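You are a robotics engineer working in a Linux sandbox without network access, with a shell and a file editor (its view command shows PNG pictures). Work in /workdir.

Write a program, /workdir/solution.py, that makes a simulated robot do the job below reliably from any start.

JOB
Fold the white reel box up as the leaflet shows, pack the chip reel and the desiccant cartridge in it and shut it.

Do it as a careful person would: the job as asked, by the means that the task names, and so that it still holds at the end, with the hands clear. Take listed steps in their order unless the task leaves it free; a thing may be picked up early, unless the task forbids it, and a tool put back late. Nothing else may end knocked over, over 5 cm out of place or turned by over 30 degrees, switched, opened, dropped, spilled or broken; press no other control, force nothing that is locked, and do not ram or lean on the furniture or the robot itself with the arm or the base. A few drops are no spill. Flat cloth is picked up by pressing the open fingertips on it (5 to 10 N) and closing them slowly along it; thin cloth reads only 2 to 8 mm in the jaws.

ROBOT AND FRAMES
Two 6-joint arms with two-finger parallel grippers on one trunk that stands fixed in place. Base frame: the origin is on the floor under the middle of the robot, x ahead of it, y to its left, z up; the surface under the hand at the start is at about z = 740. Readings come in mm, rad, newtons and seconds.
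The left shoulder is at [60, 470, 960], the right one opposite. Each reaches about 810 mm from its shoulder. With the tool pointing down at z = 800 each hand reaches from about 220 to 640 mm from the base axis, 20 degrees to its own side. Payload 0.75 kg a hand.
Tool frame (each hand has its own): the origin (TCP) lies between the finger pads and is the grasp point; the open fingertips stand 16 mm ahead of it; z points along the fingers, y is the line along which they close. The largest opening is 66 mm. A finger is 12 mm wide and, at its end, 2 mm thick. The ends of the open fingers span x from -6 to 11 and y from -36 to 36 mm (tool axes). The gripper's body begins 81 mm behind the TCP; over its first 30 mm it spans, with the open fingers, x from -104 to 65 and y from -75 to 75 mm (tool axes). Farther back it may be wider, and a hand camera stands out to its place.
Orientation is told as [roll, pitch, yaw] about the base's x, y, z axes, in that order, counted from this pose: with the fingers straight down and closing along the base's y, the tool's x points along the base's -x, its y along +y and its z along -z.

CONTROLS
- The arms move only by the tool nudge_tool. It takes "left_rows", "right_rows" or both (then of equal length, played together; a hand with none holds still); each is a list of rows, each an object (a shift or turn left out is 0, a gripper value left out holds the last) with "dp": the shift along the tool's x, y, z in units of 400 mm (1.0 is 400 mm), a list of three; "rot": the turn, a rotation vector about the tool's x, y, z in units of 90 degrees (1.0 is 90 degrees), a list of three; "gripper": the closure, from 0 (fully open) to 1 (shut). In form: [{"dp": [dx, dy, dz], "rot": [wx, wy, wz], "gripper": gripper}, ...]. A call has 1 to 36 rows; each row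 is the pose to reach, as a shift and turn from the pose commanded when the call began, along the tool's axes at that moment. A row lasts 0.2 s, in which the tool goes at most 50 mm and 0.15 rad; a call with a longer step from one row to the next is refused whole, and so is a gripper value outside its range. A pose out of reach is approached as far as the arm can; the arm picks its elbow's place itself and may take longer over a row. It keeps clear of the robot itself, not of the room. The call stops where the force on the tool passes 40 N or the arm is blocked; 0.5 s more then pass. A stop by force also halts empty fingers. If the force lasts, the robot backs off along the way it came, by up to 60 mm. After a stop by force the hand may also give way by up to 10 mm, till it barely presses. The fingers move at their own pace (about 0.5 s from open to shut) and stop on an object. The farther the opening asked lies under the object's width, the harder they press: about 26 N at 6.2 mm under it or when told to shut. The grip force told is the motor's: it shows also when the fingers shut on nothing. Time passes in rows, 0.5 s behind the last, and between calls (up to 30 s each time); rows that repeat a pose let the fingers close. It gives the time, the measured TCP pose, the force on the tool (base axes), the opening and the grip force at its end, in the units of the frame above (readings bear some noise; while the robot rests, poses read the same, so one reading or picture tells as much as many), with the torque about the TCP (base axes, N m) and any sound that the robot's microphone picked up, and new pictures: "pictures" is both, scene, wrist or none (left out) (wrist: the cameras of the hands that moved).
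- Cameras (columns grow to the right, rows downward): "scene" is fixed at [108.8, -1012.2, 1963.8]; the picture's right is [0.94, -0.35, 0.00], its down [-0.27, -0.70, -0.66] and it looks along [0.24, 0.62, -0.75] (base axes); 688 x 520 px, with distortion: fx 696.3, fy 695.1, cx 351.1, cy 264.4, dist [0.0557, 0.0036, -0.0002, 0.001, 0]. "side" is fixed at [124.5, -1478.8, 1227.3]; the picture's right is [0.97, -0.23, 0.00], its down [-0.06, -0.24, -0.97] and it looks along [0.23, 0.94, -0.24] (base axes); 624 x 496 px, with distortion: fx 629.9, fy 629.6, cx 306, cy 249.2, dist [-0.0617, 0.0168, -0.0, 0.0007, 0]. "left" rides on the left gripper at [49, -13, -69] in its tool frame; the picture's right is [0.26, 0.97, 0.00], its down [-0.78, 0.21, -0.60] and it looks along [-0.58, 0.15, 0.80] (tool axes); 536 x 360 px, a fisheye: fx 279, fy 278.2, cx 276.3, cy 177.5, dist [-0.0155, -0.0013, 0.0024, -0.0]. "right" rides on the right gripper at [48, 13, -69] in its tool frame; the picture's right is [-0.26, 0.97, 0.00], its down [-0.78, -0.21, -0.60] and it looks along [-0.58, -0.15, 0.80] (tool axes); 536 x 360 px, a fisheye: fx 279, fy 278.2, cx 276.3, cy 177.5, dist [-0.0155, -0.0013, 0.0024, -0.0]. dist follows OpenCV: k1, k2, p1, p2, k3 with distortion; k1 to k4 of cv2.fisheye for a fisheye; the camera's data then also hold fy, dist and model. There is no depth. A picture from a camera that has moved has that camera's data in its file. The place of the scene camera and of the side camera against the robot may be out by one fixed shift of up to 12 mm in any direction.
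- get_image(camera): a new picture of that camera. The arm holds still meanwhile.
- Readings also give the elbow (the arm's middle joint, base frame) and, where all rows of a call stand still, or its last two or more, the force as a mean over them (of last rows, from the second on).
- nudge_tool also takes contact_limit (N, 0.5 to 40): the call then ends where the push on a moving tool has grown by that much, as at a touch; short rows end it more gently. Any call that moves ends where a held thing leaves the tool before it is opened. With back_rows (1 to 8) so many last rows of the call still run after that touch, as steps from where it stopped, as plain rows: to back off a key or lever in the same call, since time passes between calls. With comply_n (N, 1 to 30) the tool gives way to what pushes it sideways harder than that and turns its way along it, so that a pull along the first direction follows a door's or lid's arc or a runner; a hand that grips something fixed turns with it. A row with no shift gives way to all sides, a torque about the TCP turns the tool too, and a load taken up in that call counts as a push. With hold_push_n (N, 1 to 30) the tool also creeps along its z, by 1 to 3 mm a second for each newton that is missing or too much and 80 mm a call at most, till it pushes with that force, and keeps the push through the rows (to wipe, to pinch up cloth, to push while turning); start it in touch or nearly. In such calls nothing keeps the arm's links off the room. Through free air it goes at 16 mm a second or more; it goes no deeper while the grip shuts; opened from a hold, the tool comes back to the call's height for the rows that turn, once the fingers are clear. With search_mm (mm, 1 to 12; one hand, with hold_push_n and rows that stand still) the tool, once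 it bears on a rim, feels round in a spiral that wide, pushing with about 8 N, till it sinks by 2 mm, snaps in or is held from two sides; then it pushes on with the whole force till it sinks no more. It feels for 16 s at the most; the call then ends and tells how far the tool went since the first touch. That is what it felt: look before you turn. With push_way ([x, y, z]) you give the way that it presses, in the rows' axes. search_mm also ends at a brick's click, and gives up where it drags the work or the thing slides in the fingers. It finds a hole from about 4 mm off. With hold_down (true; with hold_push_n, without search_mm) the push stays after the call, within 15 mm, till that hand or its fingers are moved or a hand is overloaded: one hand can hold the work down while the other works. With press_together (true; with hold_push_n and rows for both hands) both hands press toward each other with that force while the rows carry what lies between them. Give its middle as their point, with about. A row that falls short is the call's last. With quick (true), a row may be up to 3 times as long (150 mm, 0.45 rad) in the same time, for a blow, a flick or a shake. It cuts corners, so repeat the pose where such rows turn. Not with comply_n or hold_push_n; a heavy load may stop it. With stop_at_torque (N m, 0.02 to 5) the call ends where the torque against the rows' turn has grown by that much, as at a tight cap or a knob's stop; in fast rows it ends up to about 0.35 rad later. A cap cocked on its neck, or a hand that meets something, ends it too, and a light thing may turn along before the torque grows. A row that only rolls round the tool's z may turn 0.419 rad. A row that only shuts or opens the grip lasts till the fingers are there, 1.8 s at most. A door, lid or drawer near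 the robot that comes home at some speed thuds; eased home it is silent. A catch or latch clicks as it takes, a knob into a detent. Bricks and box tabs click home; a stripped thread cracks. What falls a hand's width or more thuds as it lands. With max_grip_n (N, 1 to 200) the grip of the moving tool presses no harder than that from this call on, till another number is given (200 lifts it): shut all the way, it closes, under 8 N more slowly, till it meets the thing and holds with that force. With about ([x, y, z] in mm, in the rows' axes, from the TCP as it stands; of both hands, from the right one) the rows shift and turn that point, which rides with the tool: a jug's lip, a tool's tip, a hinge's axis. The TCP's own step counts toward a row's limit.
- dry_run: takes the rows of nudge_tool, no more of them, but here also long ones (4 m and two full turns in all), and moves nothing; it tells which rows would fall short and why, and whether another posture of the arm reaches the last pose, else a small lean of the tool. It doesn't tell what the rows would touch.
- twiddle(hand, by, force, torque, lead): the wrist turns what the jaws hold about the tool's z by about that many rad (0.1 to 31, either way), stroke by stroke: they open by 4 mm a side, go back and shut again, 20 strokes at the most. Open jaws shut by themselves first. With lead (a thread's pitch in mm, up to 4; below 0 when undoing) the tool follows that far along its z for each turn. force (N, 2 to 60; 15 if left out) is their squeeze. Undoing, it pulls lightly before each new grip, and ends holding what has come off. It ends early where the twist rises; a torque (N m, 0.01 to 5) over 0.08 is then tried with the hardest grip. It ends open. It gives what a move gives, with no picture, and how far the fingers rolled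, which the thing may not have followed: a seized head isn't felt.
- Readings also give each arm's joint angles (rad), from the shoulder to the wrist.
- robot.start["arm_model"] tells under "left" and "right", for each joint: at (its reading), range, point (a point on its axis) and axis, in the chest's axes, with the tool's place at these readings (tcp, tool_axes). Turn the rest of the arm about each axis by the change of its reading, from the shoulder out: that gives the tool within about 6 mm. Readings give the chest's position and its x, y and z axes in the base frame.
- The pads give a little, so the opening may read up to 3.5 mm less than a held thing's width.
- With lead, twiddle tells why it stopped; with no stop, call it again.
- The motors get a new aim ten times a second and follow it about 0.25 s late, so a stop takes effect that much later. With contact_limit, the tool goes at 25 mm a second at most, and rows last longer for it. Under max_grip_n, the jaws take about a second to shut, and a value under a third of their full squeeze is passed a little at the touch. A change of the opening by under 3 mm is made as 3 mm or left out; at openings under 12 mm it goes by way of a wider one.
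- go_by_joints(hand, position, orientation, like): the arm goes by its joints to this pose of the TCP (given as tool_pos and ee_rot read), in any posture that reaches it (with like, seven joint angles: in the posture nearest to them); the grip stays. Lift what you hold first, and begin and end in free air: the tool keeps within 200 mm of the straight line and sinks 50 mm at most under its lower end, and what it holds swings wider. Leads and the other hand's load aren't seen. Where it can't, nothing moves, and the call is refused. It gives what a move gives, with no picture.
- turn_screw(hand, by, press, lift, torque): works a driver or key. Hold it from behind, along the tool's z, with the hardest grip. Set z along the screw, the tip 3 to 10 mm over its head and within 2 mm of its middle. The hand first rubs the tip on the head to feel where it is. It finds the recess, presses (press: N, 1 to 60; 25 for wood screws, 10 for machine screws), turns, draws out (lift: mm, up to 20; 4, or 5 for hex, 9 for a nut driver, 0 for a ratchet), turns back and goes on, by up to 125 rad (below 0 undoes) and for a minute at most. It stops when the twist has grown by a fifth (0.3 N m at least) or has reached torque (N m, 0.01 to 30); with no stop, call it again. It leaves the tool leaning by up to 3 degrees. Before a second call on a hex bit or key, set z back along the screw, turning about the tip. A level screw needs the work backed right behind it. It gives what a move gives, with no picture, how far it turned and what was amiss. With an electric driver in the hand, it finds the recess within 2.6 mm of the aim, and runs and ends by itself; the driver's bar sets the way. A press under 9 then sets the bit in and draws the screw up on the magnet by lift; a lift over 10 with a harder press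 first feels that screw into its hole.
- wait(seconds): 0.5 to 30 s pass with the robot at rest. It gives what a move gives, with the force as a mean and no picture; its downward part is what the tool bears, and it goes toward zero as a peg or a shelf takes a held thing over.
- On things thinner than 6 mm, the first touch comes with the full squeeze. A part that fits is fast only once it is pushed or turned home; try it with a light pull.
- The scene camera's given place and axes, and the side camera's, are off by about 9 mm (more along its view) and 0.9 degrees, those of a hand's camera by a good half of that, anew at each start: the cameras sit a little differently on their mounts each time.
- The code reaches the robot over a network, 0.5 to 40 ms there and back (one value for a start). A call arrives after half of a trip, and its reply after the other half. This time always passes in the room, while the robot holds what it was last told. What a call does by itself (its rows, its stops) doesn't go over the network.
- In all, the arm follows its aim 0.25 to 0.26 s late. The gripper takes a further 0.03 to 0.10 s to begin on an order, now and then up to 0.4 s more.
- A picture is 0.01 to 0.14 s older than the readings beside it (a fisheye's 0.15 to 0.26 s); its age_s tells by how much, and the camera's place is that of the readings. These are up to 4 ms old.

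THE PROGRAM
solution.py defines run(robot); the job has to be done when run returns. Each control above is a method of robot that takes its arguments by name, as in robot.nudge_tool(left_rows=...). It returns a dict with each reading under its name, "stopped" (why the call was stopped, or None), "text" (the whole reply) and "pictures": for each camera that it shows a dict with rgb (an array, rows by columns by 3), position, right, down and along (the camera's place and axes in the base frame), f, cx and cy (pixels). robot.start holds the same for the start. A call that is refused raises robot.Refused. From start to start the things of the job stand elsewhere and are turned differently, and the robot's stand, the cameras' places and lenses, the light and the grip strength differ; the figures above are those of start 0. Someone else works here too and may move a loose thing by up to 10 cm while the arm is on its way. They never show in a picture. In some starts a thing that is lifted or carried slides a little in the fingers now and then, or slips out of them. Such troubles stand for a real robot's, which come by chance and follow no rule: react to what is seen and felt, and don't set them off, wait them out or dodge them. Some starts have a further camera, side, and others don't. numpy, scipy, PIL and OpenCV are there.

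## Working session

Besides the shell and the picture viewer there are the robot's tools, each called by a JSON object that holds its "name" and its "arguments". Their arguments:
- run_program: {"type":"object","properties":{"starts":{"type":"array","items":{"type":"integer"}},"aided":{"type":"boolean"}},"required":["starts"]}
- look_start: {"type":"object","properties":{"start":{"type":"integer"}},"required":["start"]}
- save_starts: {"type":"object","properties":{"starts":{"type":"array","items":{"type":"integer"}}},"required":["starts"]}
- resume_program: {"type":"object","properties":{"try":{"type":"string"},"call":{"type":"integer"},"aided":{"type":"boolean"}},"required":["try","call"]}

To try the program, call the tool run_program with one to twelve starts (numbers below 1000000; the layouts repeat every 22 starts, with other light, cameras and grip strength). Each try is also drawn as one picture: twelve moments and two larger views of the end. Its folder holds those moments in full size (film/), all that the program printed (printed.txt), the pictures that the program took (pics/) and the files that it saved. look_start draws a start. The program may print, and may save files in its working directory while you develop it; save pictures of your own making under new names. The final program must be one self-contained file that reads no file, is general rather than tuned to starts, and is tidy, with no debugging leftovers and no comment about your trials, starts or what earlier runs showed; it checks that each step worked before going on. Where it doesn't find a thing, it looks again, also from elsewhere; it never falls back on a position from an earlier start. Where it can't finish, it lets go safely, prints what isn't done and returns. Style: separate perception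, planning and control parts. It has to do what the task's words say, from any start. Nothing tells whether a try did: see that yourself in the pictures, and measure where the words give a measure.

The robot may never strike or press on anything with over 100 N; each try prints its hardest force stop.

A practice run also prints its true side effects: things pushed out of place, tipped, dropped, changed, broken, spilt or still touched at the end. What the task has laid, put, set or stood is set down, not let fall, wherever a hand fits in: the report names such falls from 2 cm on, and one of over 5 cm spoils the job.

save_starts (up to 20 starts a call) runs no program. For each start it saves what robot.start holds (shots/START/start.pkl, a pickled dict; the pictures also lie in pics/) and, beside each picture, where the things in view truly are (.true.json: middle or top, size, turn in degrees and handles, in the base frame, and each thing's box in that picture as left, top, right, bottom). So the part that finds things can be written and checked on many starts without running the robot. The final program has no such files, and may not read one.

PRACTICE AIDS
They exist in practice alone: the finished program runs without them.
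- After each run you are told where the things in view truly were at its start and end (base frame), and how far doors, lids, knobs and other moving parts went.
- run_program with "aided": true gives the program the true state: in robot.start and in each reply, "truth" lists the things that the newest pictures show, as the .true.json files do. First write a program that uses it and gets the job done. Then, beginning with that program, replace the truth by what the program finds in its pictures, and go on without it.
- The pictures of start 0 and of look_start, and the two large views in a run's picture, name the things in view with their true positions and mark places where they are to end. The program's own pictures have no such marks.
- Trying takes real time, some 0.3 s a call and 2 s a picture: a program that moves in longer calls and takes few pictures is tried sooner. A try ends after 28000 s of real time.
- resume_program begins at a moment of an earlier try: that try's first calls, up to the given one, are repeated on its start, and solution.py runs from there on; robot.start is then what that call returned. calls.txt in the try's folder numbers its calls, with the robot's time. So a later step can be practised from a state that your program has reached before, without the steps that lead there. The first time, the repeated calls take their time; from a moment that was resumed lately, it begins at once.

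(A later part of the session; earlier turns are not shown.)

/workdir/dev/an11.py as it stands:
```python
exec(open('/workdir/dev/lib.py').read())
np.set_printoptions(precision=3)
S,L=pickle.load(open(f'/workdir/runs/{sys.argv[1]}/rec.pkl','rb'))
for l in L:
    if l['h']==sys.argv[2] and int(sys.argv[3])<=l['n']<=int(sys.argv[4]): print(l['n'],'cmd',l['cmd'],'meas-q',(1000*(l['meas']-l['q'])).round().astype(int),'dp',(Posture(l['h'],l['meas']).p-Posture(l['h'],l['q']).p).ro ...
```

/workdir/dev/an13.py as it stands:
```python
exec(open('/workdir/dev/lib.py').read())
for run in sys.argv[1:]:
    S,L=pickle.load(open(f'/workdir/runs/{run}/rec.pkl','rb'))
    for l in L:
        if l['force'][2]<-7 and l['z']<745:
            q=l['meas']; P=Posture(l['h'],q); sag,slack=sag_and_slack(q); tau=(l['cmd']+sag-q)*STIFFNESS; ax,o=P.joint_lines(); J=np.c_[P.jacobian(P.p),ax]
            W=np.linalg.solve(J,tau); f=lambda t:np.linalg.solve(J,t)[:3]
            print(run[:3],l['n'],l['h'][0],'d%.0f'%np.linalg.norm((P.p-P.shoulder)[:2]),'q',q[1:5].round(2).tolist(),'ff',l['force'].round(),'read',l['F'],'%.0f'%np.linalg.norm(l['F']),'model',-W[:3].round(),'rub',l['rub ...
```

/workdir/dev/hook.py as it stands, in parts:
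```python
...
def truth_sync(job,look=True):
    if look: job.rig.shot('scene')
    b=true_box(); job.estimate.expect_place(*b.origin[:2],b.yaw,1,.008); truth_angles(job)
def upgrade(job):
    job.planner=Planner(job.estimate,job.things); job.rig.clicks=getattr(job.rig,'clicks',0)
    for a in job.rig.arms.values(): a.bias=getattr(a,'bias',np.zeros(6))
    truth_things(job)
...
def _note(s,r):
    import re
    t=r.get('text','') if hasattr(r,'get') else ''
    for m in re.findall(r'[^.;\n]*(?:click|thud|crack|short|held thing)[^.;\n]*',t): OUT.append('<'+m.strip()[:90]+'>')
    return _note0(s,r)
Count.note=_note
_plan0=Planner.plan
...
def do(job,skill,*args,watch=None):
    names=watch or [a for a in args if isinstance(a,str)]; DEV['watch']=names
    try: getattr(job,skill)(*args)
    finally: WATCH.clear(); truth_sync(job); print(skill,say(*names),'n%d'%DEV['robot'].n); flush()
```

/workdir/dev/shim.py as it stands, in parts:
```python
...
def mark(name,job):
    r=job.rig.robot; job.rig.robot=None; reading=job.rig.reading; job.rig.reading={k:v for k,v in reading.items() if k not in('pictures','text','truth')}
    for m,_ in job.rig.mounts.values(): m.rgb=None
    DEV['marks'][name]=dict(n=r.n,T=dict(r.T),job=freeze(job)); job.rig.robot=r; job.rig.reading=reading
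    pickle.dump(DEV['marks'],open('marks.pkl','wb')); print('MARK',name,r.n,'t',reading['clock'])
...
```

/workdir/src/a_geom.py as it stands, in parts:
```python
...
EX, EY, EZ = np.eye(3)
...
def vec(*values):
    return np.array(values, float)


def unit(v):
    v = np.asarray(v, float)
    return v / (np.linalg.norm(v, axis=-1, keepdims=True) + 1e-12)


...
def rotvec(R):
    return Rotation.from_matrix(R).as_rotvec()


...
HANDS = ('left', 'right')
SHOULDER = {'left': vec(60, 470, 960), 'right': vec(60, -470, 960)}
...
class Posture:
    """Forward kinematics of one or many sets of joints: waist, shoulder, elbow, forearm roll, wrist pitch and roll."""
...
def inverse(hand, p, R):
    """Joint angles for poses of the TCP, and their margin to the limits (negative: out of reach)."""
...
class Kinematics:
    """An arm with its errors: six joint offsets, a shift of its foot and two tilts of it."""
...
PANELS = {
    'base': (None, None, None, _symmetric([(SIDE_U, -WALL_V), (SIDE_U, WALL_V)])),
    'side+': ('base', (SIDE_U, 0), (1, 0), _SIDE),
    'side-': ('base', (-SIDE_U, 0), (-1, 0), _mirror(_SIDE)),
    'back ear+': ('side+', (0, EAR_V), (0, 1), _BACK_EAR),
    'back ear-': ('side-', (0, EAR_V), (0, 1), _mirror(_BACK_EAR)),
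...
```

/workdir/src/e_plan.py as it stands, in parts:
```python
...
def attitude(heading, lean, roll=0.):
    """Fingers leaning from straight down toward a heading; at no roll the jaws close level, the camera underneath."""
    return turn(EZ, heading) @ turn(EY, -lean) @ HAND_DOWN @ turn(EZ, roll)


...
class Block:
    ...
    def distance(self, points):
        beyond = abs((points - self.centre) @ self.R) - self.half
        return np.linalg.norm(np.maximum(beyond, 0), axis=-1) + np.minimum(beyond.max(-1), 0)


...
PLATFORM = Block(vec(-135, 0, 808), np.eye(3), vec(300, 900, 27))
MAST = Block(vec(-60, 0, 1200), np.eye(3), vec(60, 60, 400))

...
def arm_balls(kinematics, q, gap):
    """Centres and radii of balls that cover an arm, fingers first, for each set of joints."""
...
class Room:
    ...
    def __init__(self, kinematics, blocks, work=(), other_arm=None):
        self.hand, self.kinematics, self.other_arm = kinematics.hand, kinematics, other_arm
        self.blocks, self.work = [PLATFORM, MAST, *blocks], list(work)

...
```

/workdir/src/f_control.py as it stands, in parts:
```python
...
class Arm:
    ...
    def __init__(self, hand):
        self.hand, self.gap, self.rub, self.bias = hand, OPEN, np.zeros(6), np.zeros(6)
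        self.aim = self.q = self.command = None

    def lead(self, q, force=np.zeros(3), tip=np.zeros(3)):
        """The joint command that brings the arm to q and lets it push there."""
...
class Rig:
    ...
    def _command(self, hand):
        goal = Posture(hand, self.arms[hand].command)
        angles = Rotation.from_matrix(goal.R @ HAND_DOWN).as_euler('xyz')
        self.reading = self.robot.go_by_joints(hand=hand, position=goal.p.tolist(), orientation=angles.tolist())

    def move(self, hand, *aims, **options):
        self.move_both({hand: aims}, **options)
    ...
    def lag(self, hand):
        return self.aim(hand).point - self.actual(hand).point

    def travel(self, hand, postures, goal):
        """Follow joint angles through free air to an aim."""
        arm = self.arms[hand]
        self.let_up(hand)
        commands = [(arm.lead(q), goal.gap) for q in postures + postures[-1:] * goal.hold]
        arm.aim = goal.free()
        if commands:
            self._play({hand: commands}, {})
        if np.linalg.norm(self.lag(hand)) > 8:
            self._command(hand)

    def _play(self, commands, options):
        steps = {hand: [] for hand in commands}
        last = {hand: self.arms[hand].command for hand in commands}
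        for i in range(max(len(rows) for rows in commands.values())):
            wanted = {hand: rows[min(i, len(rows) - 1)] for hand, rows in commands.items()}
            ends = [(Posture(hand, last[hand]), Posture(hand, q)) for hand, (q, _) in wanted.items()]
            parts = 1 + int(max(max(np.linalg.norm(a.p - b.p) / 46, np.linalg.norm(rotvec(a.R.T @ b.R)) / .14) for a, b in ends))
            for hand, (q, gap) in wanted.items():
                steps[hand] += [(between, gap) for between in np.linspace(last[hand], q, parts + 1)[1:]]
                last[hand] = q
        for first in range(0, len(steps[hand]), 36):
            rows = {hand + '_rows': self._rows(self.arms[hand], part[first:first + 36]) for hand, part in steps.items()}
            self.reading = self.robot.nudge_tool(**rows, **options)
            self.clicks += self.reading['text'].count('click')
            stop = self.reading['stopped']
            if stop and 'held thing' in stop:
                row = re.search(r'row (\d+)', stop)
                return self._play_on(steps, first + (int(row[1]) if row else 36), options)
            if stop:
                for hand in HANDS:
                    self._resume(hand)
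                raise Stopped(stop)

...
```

{"name": "resume_program", "arguments": {"try": "025_start17", "call": 24, "aided": true}}

```text
start 17: the program ran to its end; ended at 104 s after 26 calls; force stops 0; side effects: none; picture: runs/038_start17/film.png
truly, at the start (base frame, mm): white reel box middle [413.0, 61.0, 741.0], turned -21.0 degrees; chip reel middle [626.0, -257.0, 835.0], turned 32.0 degrees; white reel box inside top [414.0, 63.0, 743.0], turned -21.0 degrees; desiccant cartridge middle [373.0, 518.0, 748.0], turned 145.0 degrees; white reel box left back ear middle [339.0, 236.0, 741.0], turned to 0.0 degrees (shut 90.0, open 0.0); white reel box back wall middle [462.0, 189.0, 741.0], turned to -0.0 degrees (shut 90.0, open 0.0); white reel box left side middle [290.0, 108.0, 741.0], turned to 0.0 degrees (shut 90.0, open 0.0); white reel box left lid wing middle [396.0, 360.0, 741.0], turned to 0.0 degrees (shut 90.0, open 0.0); white reel box lid middle [509.0, 312.0, 741.0], turned to 0.0 degrees (shut 90.0, open 0.0); white reel box right back ear middle [585.0, 142.0, 741.0], turned to 0.0 degrees (shut 90.0, open 0.0); white reel box right side middle [537.0, 14.0, 741.0], turned to 0.0 degrees (shut 90.0, open 0.0); white reel box left front ear middle [241.0, -20.0, 741.0], turned to -0.0 degrees (shut 90.0, open 0.0); white reel box right lid wing middle [625.0, 272.0, 741.0], turned to 0.0 degrees (shut 90.0, open 0.0); white reel box front wall middle [364.0, -67.0, 741.0], turned to -0.0 degrees (shut 90.0, open 0.0); white reel box lid flap middle [555.0, 432.0, 741.0], turned to 0.0 degrees (shut 90.0, open 0.0); white reel box wall top middle [354.0, -94.0, 741.0], turned to -0.0 degrees (shut 90.0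, open 0.0)
truly, at the end (base frame, mm): white reel box middle [384.0, 71.0, 742.0], turned -26.0 degrees; chip reel middle [626.0, -257.0, 835.0], turned 32.0 degrees; white reel box inside top [385.0, 72.0, 743.0], turned -26.0 degrees; desiccant cartridge middle [373.0, 518.0, 748.0], turned 145.0 degrees; white reel box left lid wing middle [392.0, 370.0, 742.0], turned to 0.6 degrees (shut 90.0, open 0.0); white reel box left back ear middle [325.0, 251.0, 742.0], turned to 0.1 degrees (shut 90.0, open 0.0); white reel box lid middle [501.0, 313.0, 741.0], turned to 0.0 degrees (shut 90.0, open 0.0); white reel box back wall middle [444.0, 195.0, 742.0], turned to -0.0 degrees (shut 90.0, open 0.0); white reel box left side middle [265.0, 128.0, 742.0], turned to 1.0 degrees (shut 90.0, open 0.0); white reel box inner wall middle [300.0, -104.0, 742.0], turned to -0.0 degrees (shut 90.0, open 0.0); white reel box right front ear middle [439.0, -108.0, 756.0], turned to 0.6 degrees (shut 90.0, open 0.0); white reel box lid flap middle [556.0, 428.0, 742.0], turned to 0.0 degrees (shut 90.0, open 0.0); white reel box wall top middle [312.0, -79.0, 742.0], turned to -0.0 degrees (shut 90.0, open 0.0); white reel box front wall middle [324.0, -53.0, 742.0], turned to 0.0 degrees (shut 90.0, open 0.0); white reel box right back ear middle [558.0, 139.0, 756.0], turned to 0.1 degrees (shut 90.0, open 0.0); reel holder middle [624.0, -258.0, 761.0], turned -58.0 degrees
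truly, parts that move: white reel box left back ear turns from 90 (shut) to 0 (open) degrees: 0 at the start, 0 to 0.1 on the way, 0.1 at the end; white reel box back wall turns from 90 (shut) to 0 (open) degrees: -0 at the start, -0 to 9.9 on the way, -0 at the end; white reel box left side turns from 90 (shut) to 0 (open) degrees: 0 at the start, 0 to 10.2 on the way, 1 at the end; white reel box left lid wing turns from 90 (shut) to 0 (open) degrees: 0 at the start, 0 to 0.6 on the way, 0.6 at the end; white reel box lid turns from 90 (shut) to 0 (open) degrees: 0 at the start, 0 to 0 on the way, 0 at the end; white reel box right back ear turns from 90 (shut) to 0 (open) degrees: 0 at the start, 0 to 0.1 on the way, 0.1 at the end; white reel box right side turns from 90 (shut) to 0 (open) degrees: 0 at the start, 0 to 71.8 on the way, 34.9 at the end; white reel box left front ear turns from 90 (shut) to 0 (open) degrees: -0 at the start, -0.1 to -0 on the way, -0.1 at the end
roll [412 60 y-21 side+=8.1? side-=1.0] n38
   0.80 left nside- a0 f1 s-12 | (-1,-0,1)-0/-0 | (7,1,1)-0/-0 | (0,-0,-0)-0/-0 | (-0,-1,2)32/10 t32 | (2,-1,1)2/1 t2
MARK rolled 38 t 69.9
fold [384 71 y-26 side+=34.9? front ear+=0.6] n50
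   0.69 right nside+ a-85 f1 s24 l14 | <short by 4> | (-3,-6,-5)54/1 | (6,-6,2)72/1 | (6,-10,-16)68/1 | (4,0,0)35/1
MARK one 50 t 103.5
```

```bash
cd /workdir; grep -n -B3 -A1 short runs/038_start17/texts.txt | cut -c1-900; sed -n '/^#43/,/^#45/p' runs/038_start17/texts.txt | cut -c1-500
```

```text
287-left_gripper_force: 0.1
288-left_joint angles: [1.14, 0.766, 0.0, 1.471, -0.368, 0.733, -1.918]
289-left_elbow: [165.0, 242.0, 1135.1]
290:left hand out of reach, approached as far as the arm can: row 3 (row 3: the arm would meet the robot's body; short by 4.0 mm and 0.0 rad)
291-right_tool_pos: [511.7, -76.5, 802.5]
#43 nudge_tool {'right_rows': 20}
clock: 86.2
left_tool_pos: [320.2, 10.1, 760.1]
left_ee_rot: [0.031, 0.318, 2.963]
left_ft_force: [0.0, -1.1, 7.1]
left_moment: [0.13, -0.04, -0.05]
left_gripper_width: 65.9
left_gripper_force: 0.1
left_joint angles: [1.147, 0.763, 0.0, 1.477, -0.37, 0.726, -1.922]
left_elbow: [163.0, 242.0, 1135.9]
right_tool_pos: [450.5, -57.5, 804.8]
right_ee_rot: [-0.335, 0.395, -2.081]
right_ft_force: [15.8, 5.6, -5.8]
right_moment: [-0.19, 0.22, 0.12]
right_gripper_width: 65.9
right_gripper_force: 0.0
right_joint angles: [0.654, 0.808, 0.0, 1.271, 0.593, 0.925, 2.337]
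right_elbow: [264.1, -313.0, 1124.1]
right joints allow a turn about the tool's z of: [0.698, -5.236]
chest position: [-0.0, 0.1, 960.0]
chest axes: [[1.0, 0.0, 0.0], [0.0, 1.0, 0.0], [0.0, 0.0, 1.0]]
#44 nudge_tool {'right_rows': 6}
clock: 87.9
left_tool_pos: [320.1, 10.2, 760.0]
left_ee_rot: [0.031, 0.318, 2.965]
left_ft_force: [0.3, -0.4, 8.5]
left_moment: [0.05, -0.02, -0.02]
left_gripper_width: 65.9
left_gripper_force: 0.1
left_joint angles: [1.147, 0.763, 0.0, 1.477, -0.37, 0.726, -1.92]
left_elbow: [163.0, 242.0, 1135.9]
right_tool_pos: [434.5, -51.6, 799.5]
right_ee_rot: [-0.305, 0.412, -2.07]
right_ft_force: [11.3, 1.5, 1.5]
right_moment: [-0.19, 0.0, 0.11]
right_gripper_width: 65.9
right_gripper_force: 0.2
right_joint angles: [0.691, 0.775, 0.0, 1.354, 0.602, 0.84, 2.325]
right_elbow: [254.1, -309.0, 1133.1]
right joints allow a turn about the tool's z of: [0.698, -5.236]
chest position: [-0.0, 0.1, 960.0]
chest axes: [[1.0, 0.0, 0.0], [0.0, 1.0, 0.0], [0.0, 0.0, 1.0]]
#45 nudge_tool {'right_rows': 4}
```

```bash
cd /workdir; cat > /tmp/a.py <<'E'
exec(open('/workdir/dev/lib.py').read())
for run in('037_start17','038_start17'):
  S,L=pickle.load(open(f'/workdir/runs/{run}/rec.pkl','rb'))
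  for l in L:
    if l['n']==41:
        k=Kinematics('left',np.zeros(11)); c,r=arm_balls(k,l['cmd'],66.); d=PLATFORM.distance(c)-r; i=d.argmin(); print(i,c[i],r[i],d[i],Posture('left',l['cmd']).p, np.sort(d)[:4])
        c,r=arm_balls(k,l['q'],66.); d=PLATFORM.distance(c)-r; print(d.min())
E
python3 /tmp/a.py; grep -h -o "the arm would[^)]*" runs/*/printed.txt | sort | uniq -c | head
```

```text
17 [215.5  39.  828.9] 32.0 18.476426705988615 [323.4  19.9 745.6] [18.5 50.4 85.6 95.2]
17.83645416673985
17 [216.6  38.6 828.9] 32.0 19.574967217127096 [324.5  19.7 745.6] [19.6 51.4 86.6 96.1]
18.92513549992958
```

View /workdir/runs/038_start17/film.png

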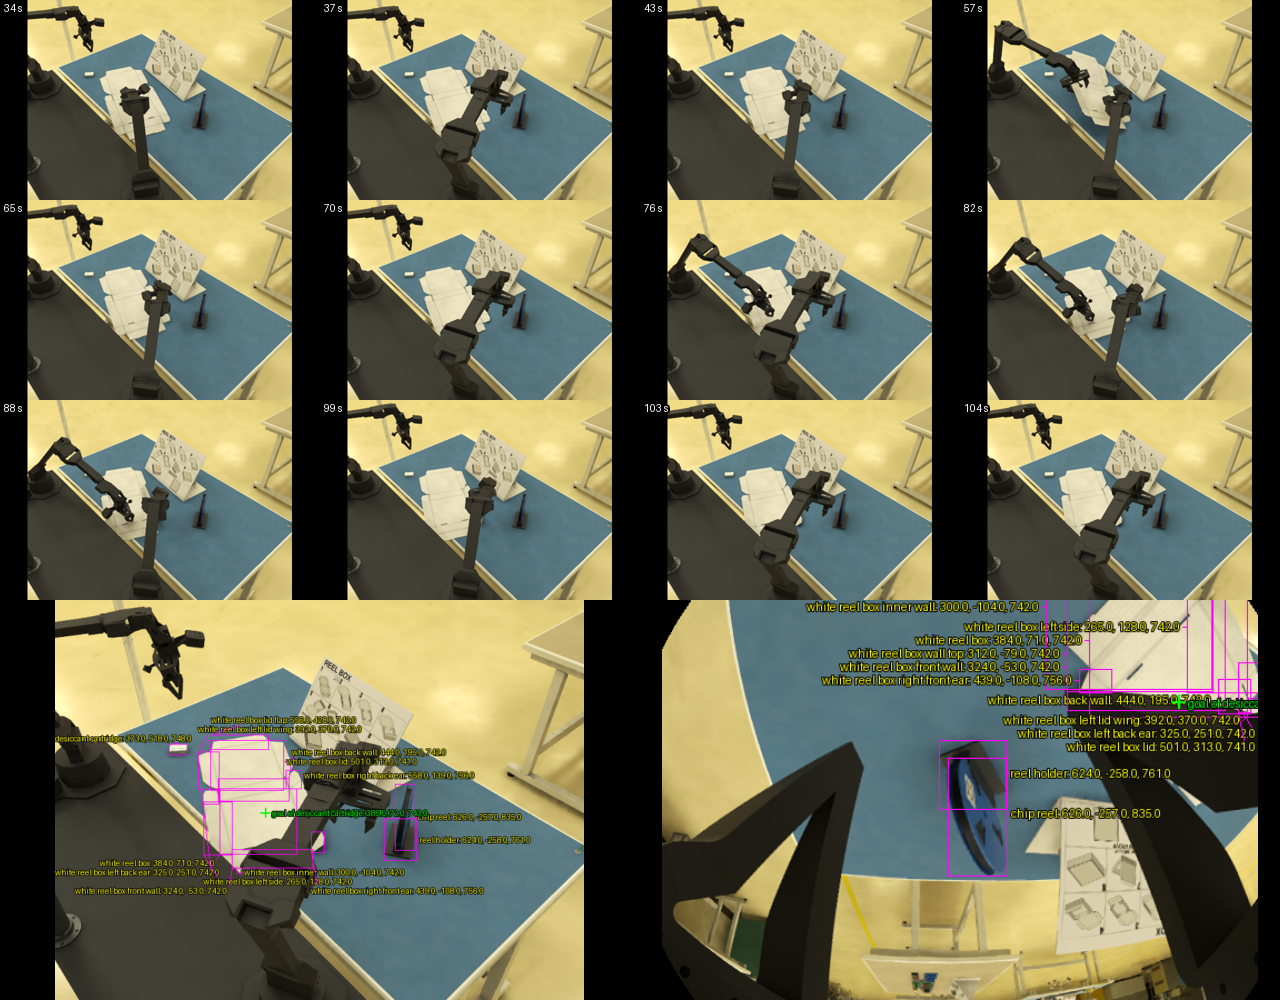

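```bash
cd /workdir; cat > dev/d1.py <<'E'
def trial(robot,job):
    upgrade(job); rig=job.rig; rng=np.random.default_rng(1); out=[]
    def rows(h,poses):
        o=Posture(h,rig.arms[h].command)
        return [{'dp':((p-o.p)@o.R/400).tolist(),'rot':(rotvec(o.R.T@R)/(np.pi/2)).tolist()} for p,R in poses]
    def stance(h,p):
        while True:
            a=np.degrees(np.arctan2(*(p-SHOULDER[h])[1::-1])); R=attitude(a+rng.uniform(-60,60),rng.uniform(0,40),rng.choice([0,90,180,270])+rng.uniform(-25,25))
            if inverse(h,p,R)[1]>.15: return R
    for i in range(150):
        if i<100:
            p=vec(rng.uniform(330,480),rng.uniform(-80,80),rng.uniform(770,820)); Rl=stance('left',p); d=unit(vec(rng.uniform(-1,1),-1,rng.uniform(0,.5))); Rr=stance('right',p+d*100)
            P={'left':[(p,Rl)]*36,'right':[(p+d*s,Rr) for s in np.linspace(260,15,36)]}
        else:
            h='left'; p=vec(330,rng.uniform(-80,300),rng.uniform(745,830)); R=stance(h,p); P={h:[(p+EX*s,R) for s in np.linspace(70,-140,36)]}
        try: r=robot.dry_run(**{h+'_rows':rows(h,v) for h,v in P.items()}); out.append((P,r['text']))
        except robot.Refused as e: out.append((P,'REFUSED '+str(e)))
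    pickle.dump(out,open('dry.pkl','wb')); print(out[0][1][:600]); print(out[-1][1][:600])
E
dev/mk "pre hook d1" 025_start17 cal
```

```text
call 24
```

{"name": "resume_program", "arguments": {"try": "025_start17", "call": 24, "aided": true}}

```text
start 17: the program ran to its end; ended at 39 s after 150 calls; force stops 0; side effects: none; picture: runs/039_start17/film.png
truly, at the start (base frame, mm): white reel box middle [413.0, 61.0, 741.0], turned -21.0 degrees; chip reel middle [626.0, -257.0, 835.0], turned 32.0 degrees; white reel box inside top [414.0, 63.0, 743.0], turned -21.0 degrees; desiccant cartridge middle [373.0, 518.0, 748.0], turned 145.0 degrees; white reel box left back ear middle [339.0, 236.0, 741.0], turned to 0.0 degrees (shut 90.0, open 0.0); white reel box back wall middle [462.0, 189.0, 741.0], turned to -0.0 degrees (shut 90.0, open 0.0); white reel box left side middle [290.0, 108.0, 741.0], turned to 0.0 degrees (shut 90.0, open 0.0); white reel box left lid wing middle [396.0, 360.0, 741.0], turned to 0.0 degrees (shut 90.0, open 0.0); white reel box lid middle [509.0, 312.0, 741.0], turned to 0.0 degrees (shut 90.0, open 0.0); white reel box right back ear middle [585.0, 142.0, 741.0], turned to 0.0 degrees (shut 90.0, open 0.0); white reel box right side middle [537.0, 14.0, 741.0], turned to 0.0 degrees (shut 90.0, open 0.0); white reel box left front ear middle [241.0, -20.0, 741.0], turned to -0.0 degrees (shut 90.0, open 0.0); white reel box right lid wing middle [625.0, 272.0, 741.0], turned to 0.0 degrees (shut 90.0, open 0.0); white reel box front wall middle [364.0, -67.0, 741.0], turned to -0.0 degrees (shut 90.0, open 0.0); white reel box lid flap middle [555.0, 432.0, 741.0], turned to 0.0 degrees (shut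 90.0, open 0.0); white reel box wall top middle [354.0, -94.0, 741.0], turned to -0.0 degrees (shut 90.0, open 0.0)
truly, at the end (base frame, mm): white reel box middle [413.0, 61.0, 741.0], turned -21.0 degrees; chip reel middle [626.0, -257.0, 835.0], turned 32.0 degrees; white reel box inside top [414.0, 63.0, 743.0], turned -21.0 degrees; desiccant cartridge middle [373.0, 518.0, 748.0], turned 145.0 degrees; white reel box left lid wing middle [396.0, 360.0, 741.0], turned to 0.0 degrees (shut 90.0, open 0.0); white reel box left back ear middle [339.0, 236.0, 741.0], turned to 0.0 degrees (shut 90.0, open 0.0); white reel box lid middle [509.0, 312.0, 741.0], turned to 0.0 degrees (shut 90.0, open 0.0); white reel box back wall middle [462.0, 189.0, 741.0], turned to -0.0 degrees (shut 90.0, open 0.0); white reel box inner wall middle [344.0, -121.0, 741.0], turned to 0.0 degrees (shut 90.0, open 0.0); white reel box left side middle [290.0, 108.0, 741.0], turned to 0.0 degrees (shut 90.0, open 0.0); white reel box wall top middle [354.0, -94.0, 741.0], turned to -0.0 degrees (shut 90.0, open 0.0); white reel box lid flap middle [555.0, 432.0, 741.0], turned to 0.0 degrees (shut 90.0, open 0.0); white reel box front wall middle [364.0, -67.0, 741.0], turned to -0.0 degrees (shut 90.0, open 0.0); white reel box right front ear middle [487.0, -115.0, 741.0], turned to -0.0 degrees (shut 90.0, open 0.0); white reel box right lid wing middle [625.0, 272.0, 741.0], turned to 0.0 degrees (shut 90.0, open 0.0); reel holder middle [624.0, -258.0, 761.0], turned -58.0 degrees
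truly, parts that move: white reel box left back ear turns from 90 (shut) to 0 (open) degrees: 0 at the start, 0 to 0 on the way, 0 at the end; white reel box back wall turns from 90 (shut) to 0 (open) degrees: -0 at the start, -0 to -0 on the way, -0 at the end; white reel box left side turns from 90 (shut) to 0 (open) degrees: 0 at the start, 0 to 0 on the way, 0 at the end; white reel box left lid wing turns from 90 (shut) to 0 (open) degrees: 0 at the start, 0 to 0 on the way, 0 at the end; white reel box lid turns from 90 (shut) to 0 (open) degrees: 0 at the start, 0 to 0 on the way, 0 at the end; white reel box right back ear turns from 90 (shut) to 0 (open) degrees: 0 at the start, 0 to 0 on the way, 0 at the end; white reel box right side turns from 90 (shut) to 0 (open) degrees: 0 at the start, 0 to 0 on the way, 0 at the end; white reel box left front ear turns from 90 (shut) to 0 (open) degrees: -0 at the start, -0 to -0 on the way, -0 at the end
right hand would fall short: row 29, 30, 31, 32, 33, 34, 35, 36 (row 29: the arm would meet the other arm; short by 8.0 mm and 0.0 rad; another posture of the arm reaches the last pose)
left hand would fall short: row 22, 23, 24, 25, 26, 27, 28, 29, 30, 31, 32, 33, 34, 35, 36 (row 22: the arm would meet the robot's body; short by 10.0 mm and 0.0 rad; no clear posture reaches the last pose from here)
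```

```bash
cd /workdir; cat > /tmp/a.py <<'E'
exec(open('/workdir/dev/lib.py').read())
D=pickle.load(open('runs/039_start17/dry.pkl','rb')); K={h:Kinematics(h,np.zeros(11)) for h in HANDS}
A=[];B=[]
for P,t in D:
    m=re.search(r'(left|right) hand would fall short.*?\(row (\d+): ([^;]*); short by ([\d.]+)',t)
    if not m: continue
    i=int(m[2])-1
    if i<2: continue
    h=m[1]; 
    if 'other arm' in m[3] and h=='right':
        p,R=P[h][i]; p=p+unit(P[h][0][0]-p)*float(m[4])*0+ (P[h][i-1][0]-p)*.5
        a,ra=arm_balls(K[h],inverse(h,p,R)[0],66.); b,rb=arm_balls(K['left'],inverse('left',*P['left'][0])[0],66.)
        d=np.linalg.norm(a[:,None]-b,axis=-1)-ra[:,None]-rb; j=np.unravel_index(d.argmin(),d.shape); A.append((round(d.min()),int(j[0]),int(j[1])))
    elif 'body' in m[3] and len(P)==1:
        p,R=P[h][i]; p=p+(P[h][i-1][0]-p)*.5; a,ra=arm_balls(K[h],inverse(h,p,R)[0],66.); d=PLATFORM.distance(a)-ra; B.append((round(d.min()),int(d.argmin())))
print(sorted(A)); print(sorted(B))
E
python3 /tmp/a.py
```

```text
[(-51, 14, 17), (-50, 14, 17), (-43, 18, 17), (-41, 13, 17), (-40, 10, 10), (-40, 15, 17), (-40, 17, 18), (-39, 13, 19), (-39, 14, 13), (-38, 11, 11), (-37, 13, 19), (-37, 15, 16), (-37, 17, 12), (-36, 11, 5), (-36, 12, 17), (-36, 13, 17), (-36, 16, 15), (-36, 17, 18), (-35, 14, 17), (-35, 15, 13), (-34, 12, 19), (-34, 14, 17), (-34, 16, 15), (-32, 4, 12), (-29, 16, 17), (-29, 17, 12), (-28, 16, 14), (-28, 17, 14), (-27, 17, 12), (-25, 15, 12), (-25, 15, 17), (-25, 17, 18), (-24, 4, 5), (-24, 11, 14), (-24, 18, 13), (-23, 4, 11), (-20, 17, 17), (-19, 11, 18), (-17, 17, 19), (-13, 17, 16), (-10, 4, 16), (-10, 17, 14), (-9, 10, 14), (-9, 17, 13), (-3, 16, 13), (-2, 17, 18), (-1, 17, 19), (3, 17, 19)]
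[(-14, 16), (-10, 16), (-8, 16), (-8, 17), (-3, 10), (-2, 10), (-1, 4), (0, 10), (0, 16), (1, 3), (1, 3), (2, 10), (2, 16), (3, 16), (3, 17), (4, 2), (4, 10), (4, 17), (4, 17), (4, 19), (5, 2), (5, 12), (6, 9), (6, 9), (6, 12), (8, 8), (8, 9), (8, 10), (8, 12), (8, 17), (9, 4), (9, 6), (9, 11), (10, 10), (10, 12), (10, 13), (10, 16), (11, 10), (11, 10), (12, 5), (12, 12), (13, 5), (13, 11), (14, 5), (16, 17), (17, 4)]
```

```bash
cd /workdir; python3 - <<'E'
s=open('src/e_plan.py').read()
s=s.replace("""MAST = Block(""","""KEEP_OUT = Block(PLATFORM.centre, PLATFORM.R, PLATFORM.half + 16)
MAST = Block(""").replace("[PLATFORM, MAST, *blocks]","[KEEP_OUT, MAST, *blocks]")
open('src/e_plan.py','w').write(s)
s=open('src/f_control.py').read()
s=s.replace("""        self.aim = self.q = self.command = None
""","""        self.aim = self.q = self.command = None
        self.adrift = False
""")
s=s.replace("""orientation=angles.tolist())
""","""orientation=angles.tolist())
        self.arms[hand].adrift = False
""")
s=s.replace("if np.linalg.norm(self.lag(hand)) > 8:","if arm.adrift or np.linalg.norm(self.lag(hand)) > 8:")
s=s.replace("""            stop = self.reading['stopped']
""","""            for hand in re.findall(r'(left|right) hand out of reach', self.reading['text']):
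                self.arms[hand].adrift = True
            stop = self.reading['stopped']
""")
open('src/f_control.py','w').write(s)
s=open('dev/hook.py').read()
s=s.replace("a.bias=getattr(a,'bias',np.zeros(6))","a.bias=getattr(a,'bias',np.zeros(6)); a.adrift=getattr(a,'adrift',False)")
s=s.replace("r'[^.;\\n]*(?:click|thud|crack|short|held thing)[^.;\\n]*'","r'[^.\\n]*(?:click|thud|crack|short|held thing)[^.;\\n]*'").replace("m.strip()[:90]","m.strip()[-90:]")
open('dev/hook.py','w').write(s)
E
cat > dev/x1.py <<'E'
def trial(robot,job):
    upgrade(job); truth_sync(job)
    do(job,'fold','side+',155,watch=['side+','front ear+']); mark('one',job)
    do(job,'tilt','side-',watch=['side-','side+']); do(job,'fold','side-',155,watch=['side-','front ear-']); mark('sides',job)
    for n in('front ear+','front ear-','back ear+','back ear-'): do(job,'sweep_ear',n,watch=[n,PANELS[n][0]])
    mark('ears',job); W=['front','top','inner','side+','side-']
    do(job,'tilt','front',watch=W); mark('tilted',job); do(job,'work_front',curl_path,watch=W); mark('curled',job)
    do(job,'work_front',tuck_path,watch=W+['front ear+','front ear-']); mark('tray',job)
E
dev/mk "pre hook x1" 038_start17 rolled
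```

```text
call 38
```

{"name": "resume_program", "arguments": {"try": "038_start17", "call": 38, "aided": true}}

```text
start 17: the program ran to its end; ended at 171 s after 46 calls; force stops 2, the hardest at 44 N; side effects: ship box is still touched; ship box right front ear is still touched; picture: runs/040_start17/film.png
truly, at the start (base frame, mm): white reel box middle [413.0, 61.0, 741.0], turned -21.0 degrees; chip reel middle [626.0, -257.0, 835.0], turned 32.0 degrees; white reel box inside top [414.0, 63.0, 743.0], turned -21.0 degrees; desiccant cartridge middle [373.0, 518.0, 748.0], turned 145.0 degrees; white reel box left back ear middle [339.0, 236.0, 741.0], turned to 0.0 degrees (shut 90.0, open 0.0); white reel box back wall middle [462.0, 189.0, 741.0], turned to -0.0 degrees (shut 90.0, open 0.0); white reel box left side middle [290.0, 108.0, 741.0], turned to 0.0 degrees (shut 90.0, open 0.0); white reel box left lid wing middle [396.0, 360.0, 741.0], turned to 0.0 degrees (shut 90.0, open 0.0); white reel box lid middle [509.0, 312.0, 741.0], turned to 0.0 degrees (shut 90.0, open 0.0); white reel box right back ear middle [585.0, 142.0, 741.0], turned to 0.0 degrees (shut 90.0, open 0.0); white reel box right side middle [537.0, 14.0, 741.0], turned to 0.0 degrees (shut 90.0, open 0.0); white reel box left front ear middle [241.0, -20.0, 741.0], turned to -0.0 degrees (shut 90.0, open 0.0); white reel box right lid wing middle [625.0, 272.0, 741.0], turned to 0.0 degrees (shut 90.0, open 0.0); white reel box front wall middle [364.0, -67.0, 741.0], turned to -0.0 degrees (shut 90.0, open 0.0); white reel box lid flap middle [555.0, 432.0, 741.0], turned to 0.0 degrees (shut 90.0, open 0.0); white reel box wall top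 middle [354.0, -94.0, 741.0], turned to -0.0 degrees (shut 90.0, open 0.0)
truly, at the end (base frame, mm): white reel box middle [458.0, 49.0, 741.0], turned -17.0 degrees; chip reel middle [626.0, -257.0, 835.0], turned 32.0 degrees; white reel box inside top [459.0, 51.0, 743.0], turned -17.0 degrees; desiccant cartridge middle [373.0, 518.0, 748.0], turned 145.0 degrees; white reel box right front ear middle [500.0, -76.0, 767.0], turned to 91.3 degrees (shut 90.0, open 0.0); white reel box back wall middle [498.0, 181.0, 742.0], turned to 0.0 degrees (shut 90.0, open 0.0); white reel box front wall middle [418.0, -82.0, 742.0], turned to 0.0 degrees (shut 90.0, open 0.0); white reel box wall top middle [410.0, -110.0, 742.0], turned to 0.0 degrees (shut 90.0, open 0.0); white reel box inner wall middle [401.0, -137.0, 742.0], turned to 0.0 degrees (shut 90.0, open 0.0); white reel box right side middle [560.0, 18.0, 767.0], turned to 90.9 degrees (shut 90.0, open 0.0); white reel box left side middle [350.0, 82.0, 766.0], turned to 75.5 degrees (shut 90.0, open 0.0); white reel box right back ear middle [610.0, 144.0, 767.0], turned to -23.2 degrees (shut 90.0, open 0.0); white reel box left back ear middle [391.0, 213.0, 766.0], turned to 0.3 degrees (shut 90.0, open 0.0); white reel box left front ear middle [310.0, -49.0, 766.0], turned to 0.2 degrees (shut 90.0, open 0.0); white reel box lid middle [537.0, 307.0, 742.0], turned to -0.0 degrees (shut 90.0, open 0.0); reel holder middle [624.0, -258.0, 761.0], turned -58.0 degrees
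truly, parts that move: white reel box left back ear turns from 90 (shut) to 0 (open) degrees: 0 at the start, -13.1 to 0.6 on the way, 0.3 at the end; white reel box back wall turns from 90 (shut) to 0 (open) degrees: -0 at the start, -0.1 to 13.8 on the way, 0 at the end; white reel box left side turns from 90 (shut) to 0 (open) degrees: 0 at the start, 0 to 142 on the way, 75.5 at the end; white reel box left lid wing turns from 90 (shut) to 0 (open) degrees: 0 at the start, 0 to 4.4 on the way, 1.3 at the end; white reel box lid turns from 90 (shut) to 0 (open) degrees: 0 at the start, -0.1 to 4.9 on the way, -0 at the end; white reel box right back ear turns from 90 (shut) to 0 (open) degrees: 0 at the start, -51.8 to 0.1 on the way, -23.2 at the end; white reel box right side turns from 90 (shut) to 0 (open) degrees: 0 at the start, 0 to 154.2 on the way, 90.9 at the end; white reel box left front ear turns from 90 (shut) to 0 (open) degrees: -0 at the start, -13 to 0.2 on the way, 0.2 at the end
fold [413 58 y-22 side+=81.4? front ear+=-29.0] n52
   0.69 right nside+ a-85 f1 s24 l14 | (7,-5,3)86/1 | (-1,-3,-1)136/-3 | (4,-3,5)147/-25 | (2,-2,-0)154/-52 | (1,-0,2)81/-29
MARK one 52 t 101.8
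tilt [413 56 y-22 side-=10.8 side+=81.3?] n63
   0.46 right nside+ a-70 f-1 s15 | (1,-2,-3)-0/89 | (8,-4,-7)41/92 t42 | (1,-1,-1)2/81 t2
fold [453 46 y-19 side-=75.7 front ear-=0.2] n76
   0.32 left nside- a40 f1 s-12 l14 | pinshift 8,2 | (3,-2,-0)97/0 t2 | (-5,-2,-5)134/-0 | (-10,-2,3)141/-7 | (0,0,0)142/-13 | (4,-2,9)76/0
MARK sides 76 t 155.6
sweep_ear [458 49 y-17 front ear+=91.3 side+=90.9] n84
   0.83 right nfront ear+ h45 l15 r270 | (0,0,0)91/91
move_both:1307 < move:1293 < sweep_ear:1526 < do:1658 < trial:1664 <run_path>.Stopped: stopped in row 22 (right hand): the force on the tool passed its limit at 40 N (the readings are from after the stop); the commanded pose is now the measured one
```

```bash
cd /workdir; python3 dev/an11.py 040_start17 right 64 90; python3 dev/an11.py 040_start17 left 64 90; python3 dev/an13.py 040_start17; grep -E "^#|stopped|ft_force" runs/040_start17/texts.txt | tail -42 | cut -c1-200 | paste - - - | cut -c1-200
```

```text
64 cmd [ 0.776  1.011  0.991  0.873  0.557 -1.172] meas-q [  1   2 -14 -28  13  29] dp [-0.3  0.7  1.5] F [-9.2, -7.3, 3.5] M [-0.14, 0.11, 0.21]
66 cmd [ 0.797  1.126  0.993  0.911  0.558 -1.246] meas-q [  2 -14 -19 -30   8 -68] dp [ 3.3  4.3 14.4] F [3.6, -0.2, 27.6] M [-1.48, -2.01, -1.08]
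73 cmd [ 0.778  0.966  0.978  0.832  0.579 -1.248] meas-q [  1 -18  -9  -4  -4  13] dp [ 3.7  3.4 15.6] F [10.0, 9.1, -7.0] M [0.11, -0.15, -0.24]
75 cmd [ 0.427 -0.33   1.86   0.039  1.437 -0.002] meas-q [-17 -11  -5  20  -8 -16] dp [ 1.7 -0.4  5.4] F [5.7, 2.7, 2.0] M [0.18, -0.22, 0.03]
79 cmd [ 0.607  0.853  1.049 -0.012  0.967 -1.391] meas-q [ -3 -15  -9  11  -7   0] dp [ 4.7  3.7 12.2] F [-10.3, -7.4, 2.3] M [-0.01, 0.14, 0.0]
65 cmd [-1.106  0.426  1.961  0.507  0.721 -2.705] meas-q [-2 -2  2 -7  0  5] dp [-1.8 -0.2  0.2] F [0.4, -1.5, 3.5] M [0.25, 0.11, 0.11]
68 cmd [-0.985  0.535  1.696  0.48   0.791 -2.544] meas-q [ -1   2  -3   6 -15  10] dp [ 1.6 -3.4 -0. ] F [-10.9, 10.5, 1.9] M [-0.09, 0.03, -0.17]
69 cmd [-0.953  0.619  1.601  0.462  0.814 -2.508] meas-q [ -9   4  14   6 -12 -13] dp [-4.9  0.  -5.3] F [-11.9, 10.9, 3.4] M [0.08, 0.12, -0.14]
70 cmd [-0.94   0.667  1.562  0.452  0.81  -2.493] meas-q [-12 -11   9 -17  25  34] dp [-9.1  1.2  2. ] F [-20.3, 17.9, 24.1] M [0.7, 1.18, -0.1]
72 cmd [-1.027  0.385  1.741  0.432  0.903 -2.517] meas-q [  3 -24   5   3 -15  -6] dp [ 2.4 -2.4  9.4] F [0.5, -0.6, -6.7] M [-0.2, -0.16, -0.11]
74 cmd [-0.482 -0.348  1.886  0.046  1.367 -0.061] meas-q [  7 -18  13 -12 -18   4] dp [-1.   0.4  1.8] F [5.6, -3.5, 1.8] M [-0.09, -0.31, -0.02]
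77 cmd [-0.593  0.852  1.176 -0.468  1.045 -1.469] meas-q [  8 -14  -1 -13  -6  16] dp [ 5.6 -0.5  9.2] F [-7.3, 6.0, 2.2] M [0.18, 0.16, -0.17]
81 cmd [-0.592  0.939  1.185 -0.465  0.989 -1.432] meas-q [ 0  0 -1 10 -1 -5] dp [ 1.   1.5 -0.6] F [-3.5, 2.3, 15.2] M [0.01, 0.25, 0.02]
040 42 l d532 q [0.75, 1.55, 0.66, 0.65] ff [  3.  -1. -15.] read [-2.8, 1.2, 18.9] 19 model [-8. 14. 25.] rub [-0.8  1.  -1. ] 14 8
040 55 l d433 q [0.56, 1.87, 0.12, 0.59] ff [  0.   0. -12.] read [-1.0, 3.6, 21.5] 22 model [-5. 13. 26.] rub [-0.8  1.   1. ] 13 7
040 66 r d690 q [1.08, 0.96, 0.91, 0.54] ff [ -3.   1. -15.] read [3.6, -0.2, 27.6] 28 model [ -4. -11.  30.] rub [ 1.  1. -1.] 22 14
040 81 l d555 q [0.93, 1.19, -0.47, 0.99] ff [  0.   0. -10.] read [-3.5, 2.3, 15.2] 16 model [-19.  13.  20.] rub [-0.8  1.  -1. ] 18 11
right_ft_force: [-3.0, -6.3, 28.7]	#70 nudge_tool {'left_rows': 4}	left_ft_force: [-20.3, 17.9, 24.1]
right_ft_force: [-1.3, -2.7, 26.6]	#71 nudge_tool {'left_rows': 2}	left_ft_force: [-2.4, 0.9, 6.1]
right_ft_force: [-4.2, -2.8, 1.9]	stopped in row 2 (left hand): the force on the tool passed its limit at 44 N (the	#72 nudge_tool {'left_rows': 9}
left_ft_force: [0.5, -0.6, -6.7]	right_ft_force: [-2.0, -2.1, 0.4]	#73 nudge_tool {'right_rows': 3}
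left_ft_force: [0.5, -0.3, -6.2]	right_ft_force: [10.0, 9.1, -7.0]	#74 nudge_tool {'left_rows': 15}
left_ft_force: [5.6, -3.5, 1.8]	right_ft_force: [9.9, 9.4, -6.7]	#75 nudge_tool {'right_rows': 15}
left_ft_force: [6.4, -3.5, 2.1]	right_ft_force: [5.7, 2.7, 2.0]	#76 get_image {'camera': 'scene'}
#77 nudge_tool {'left_rows': 15}	left_ft_force: [-7.3, 6.0, 2.2]	right_ft_force: [6.7, 3.5, 1.7]
#78 go_by_joints {'hand': 'left', 'position': 3, 'orientation': 3}	left_ft_force: [1.5, -0.3, 4.3]	right_ft_force: [6.4, 3.4, 2.1]
#79 nudge_tool {'right_rows': 14}	left_ft_force: [-4.6, 4.1, 1.5]	right_ft_force: [-10.3, -7.4, 2.3]
#80 go_by_joints {'hand': 'right', 'position': 3, 'orientation': 3}	left_ft_force: [-4.7, 3.1, 2.2]	right_ft_force: [1.2, 0.1, 2.9]
#81 nudge_tool {'left_rows': 5}	left_ft_force: [-3.5, 2.3, 15.2]	right_ft_force: [0.6, 0.2, 2.9]
#82 get_image {'camera': 'right'}	#83 nudge_tool {'right_rows': 24}	left_ft_force: [2.5, -0.8, 0.4]
right_ft_force: [6.1, 5.0, 1.5]	stopped in row 22 (right hand): the force on the tool passed its limit at 40 N (the readings are f	#84 get_image {'camera': 'scene'}
```

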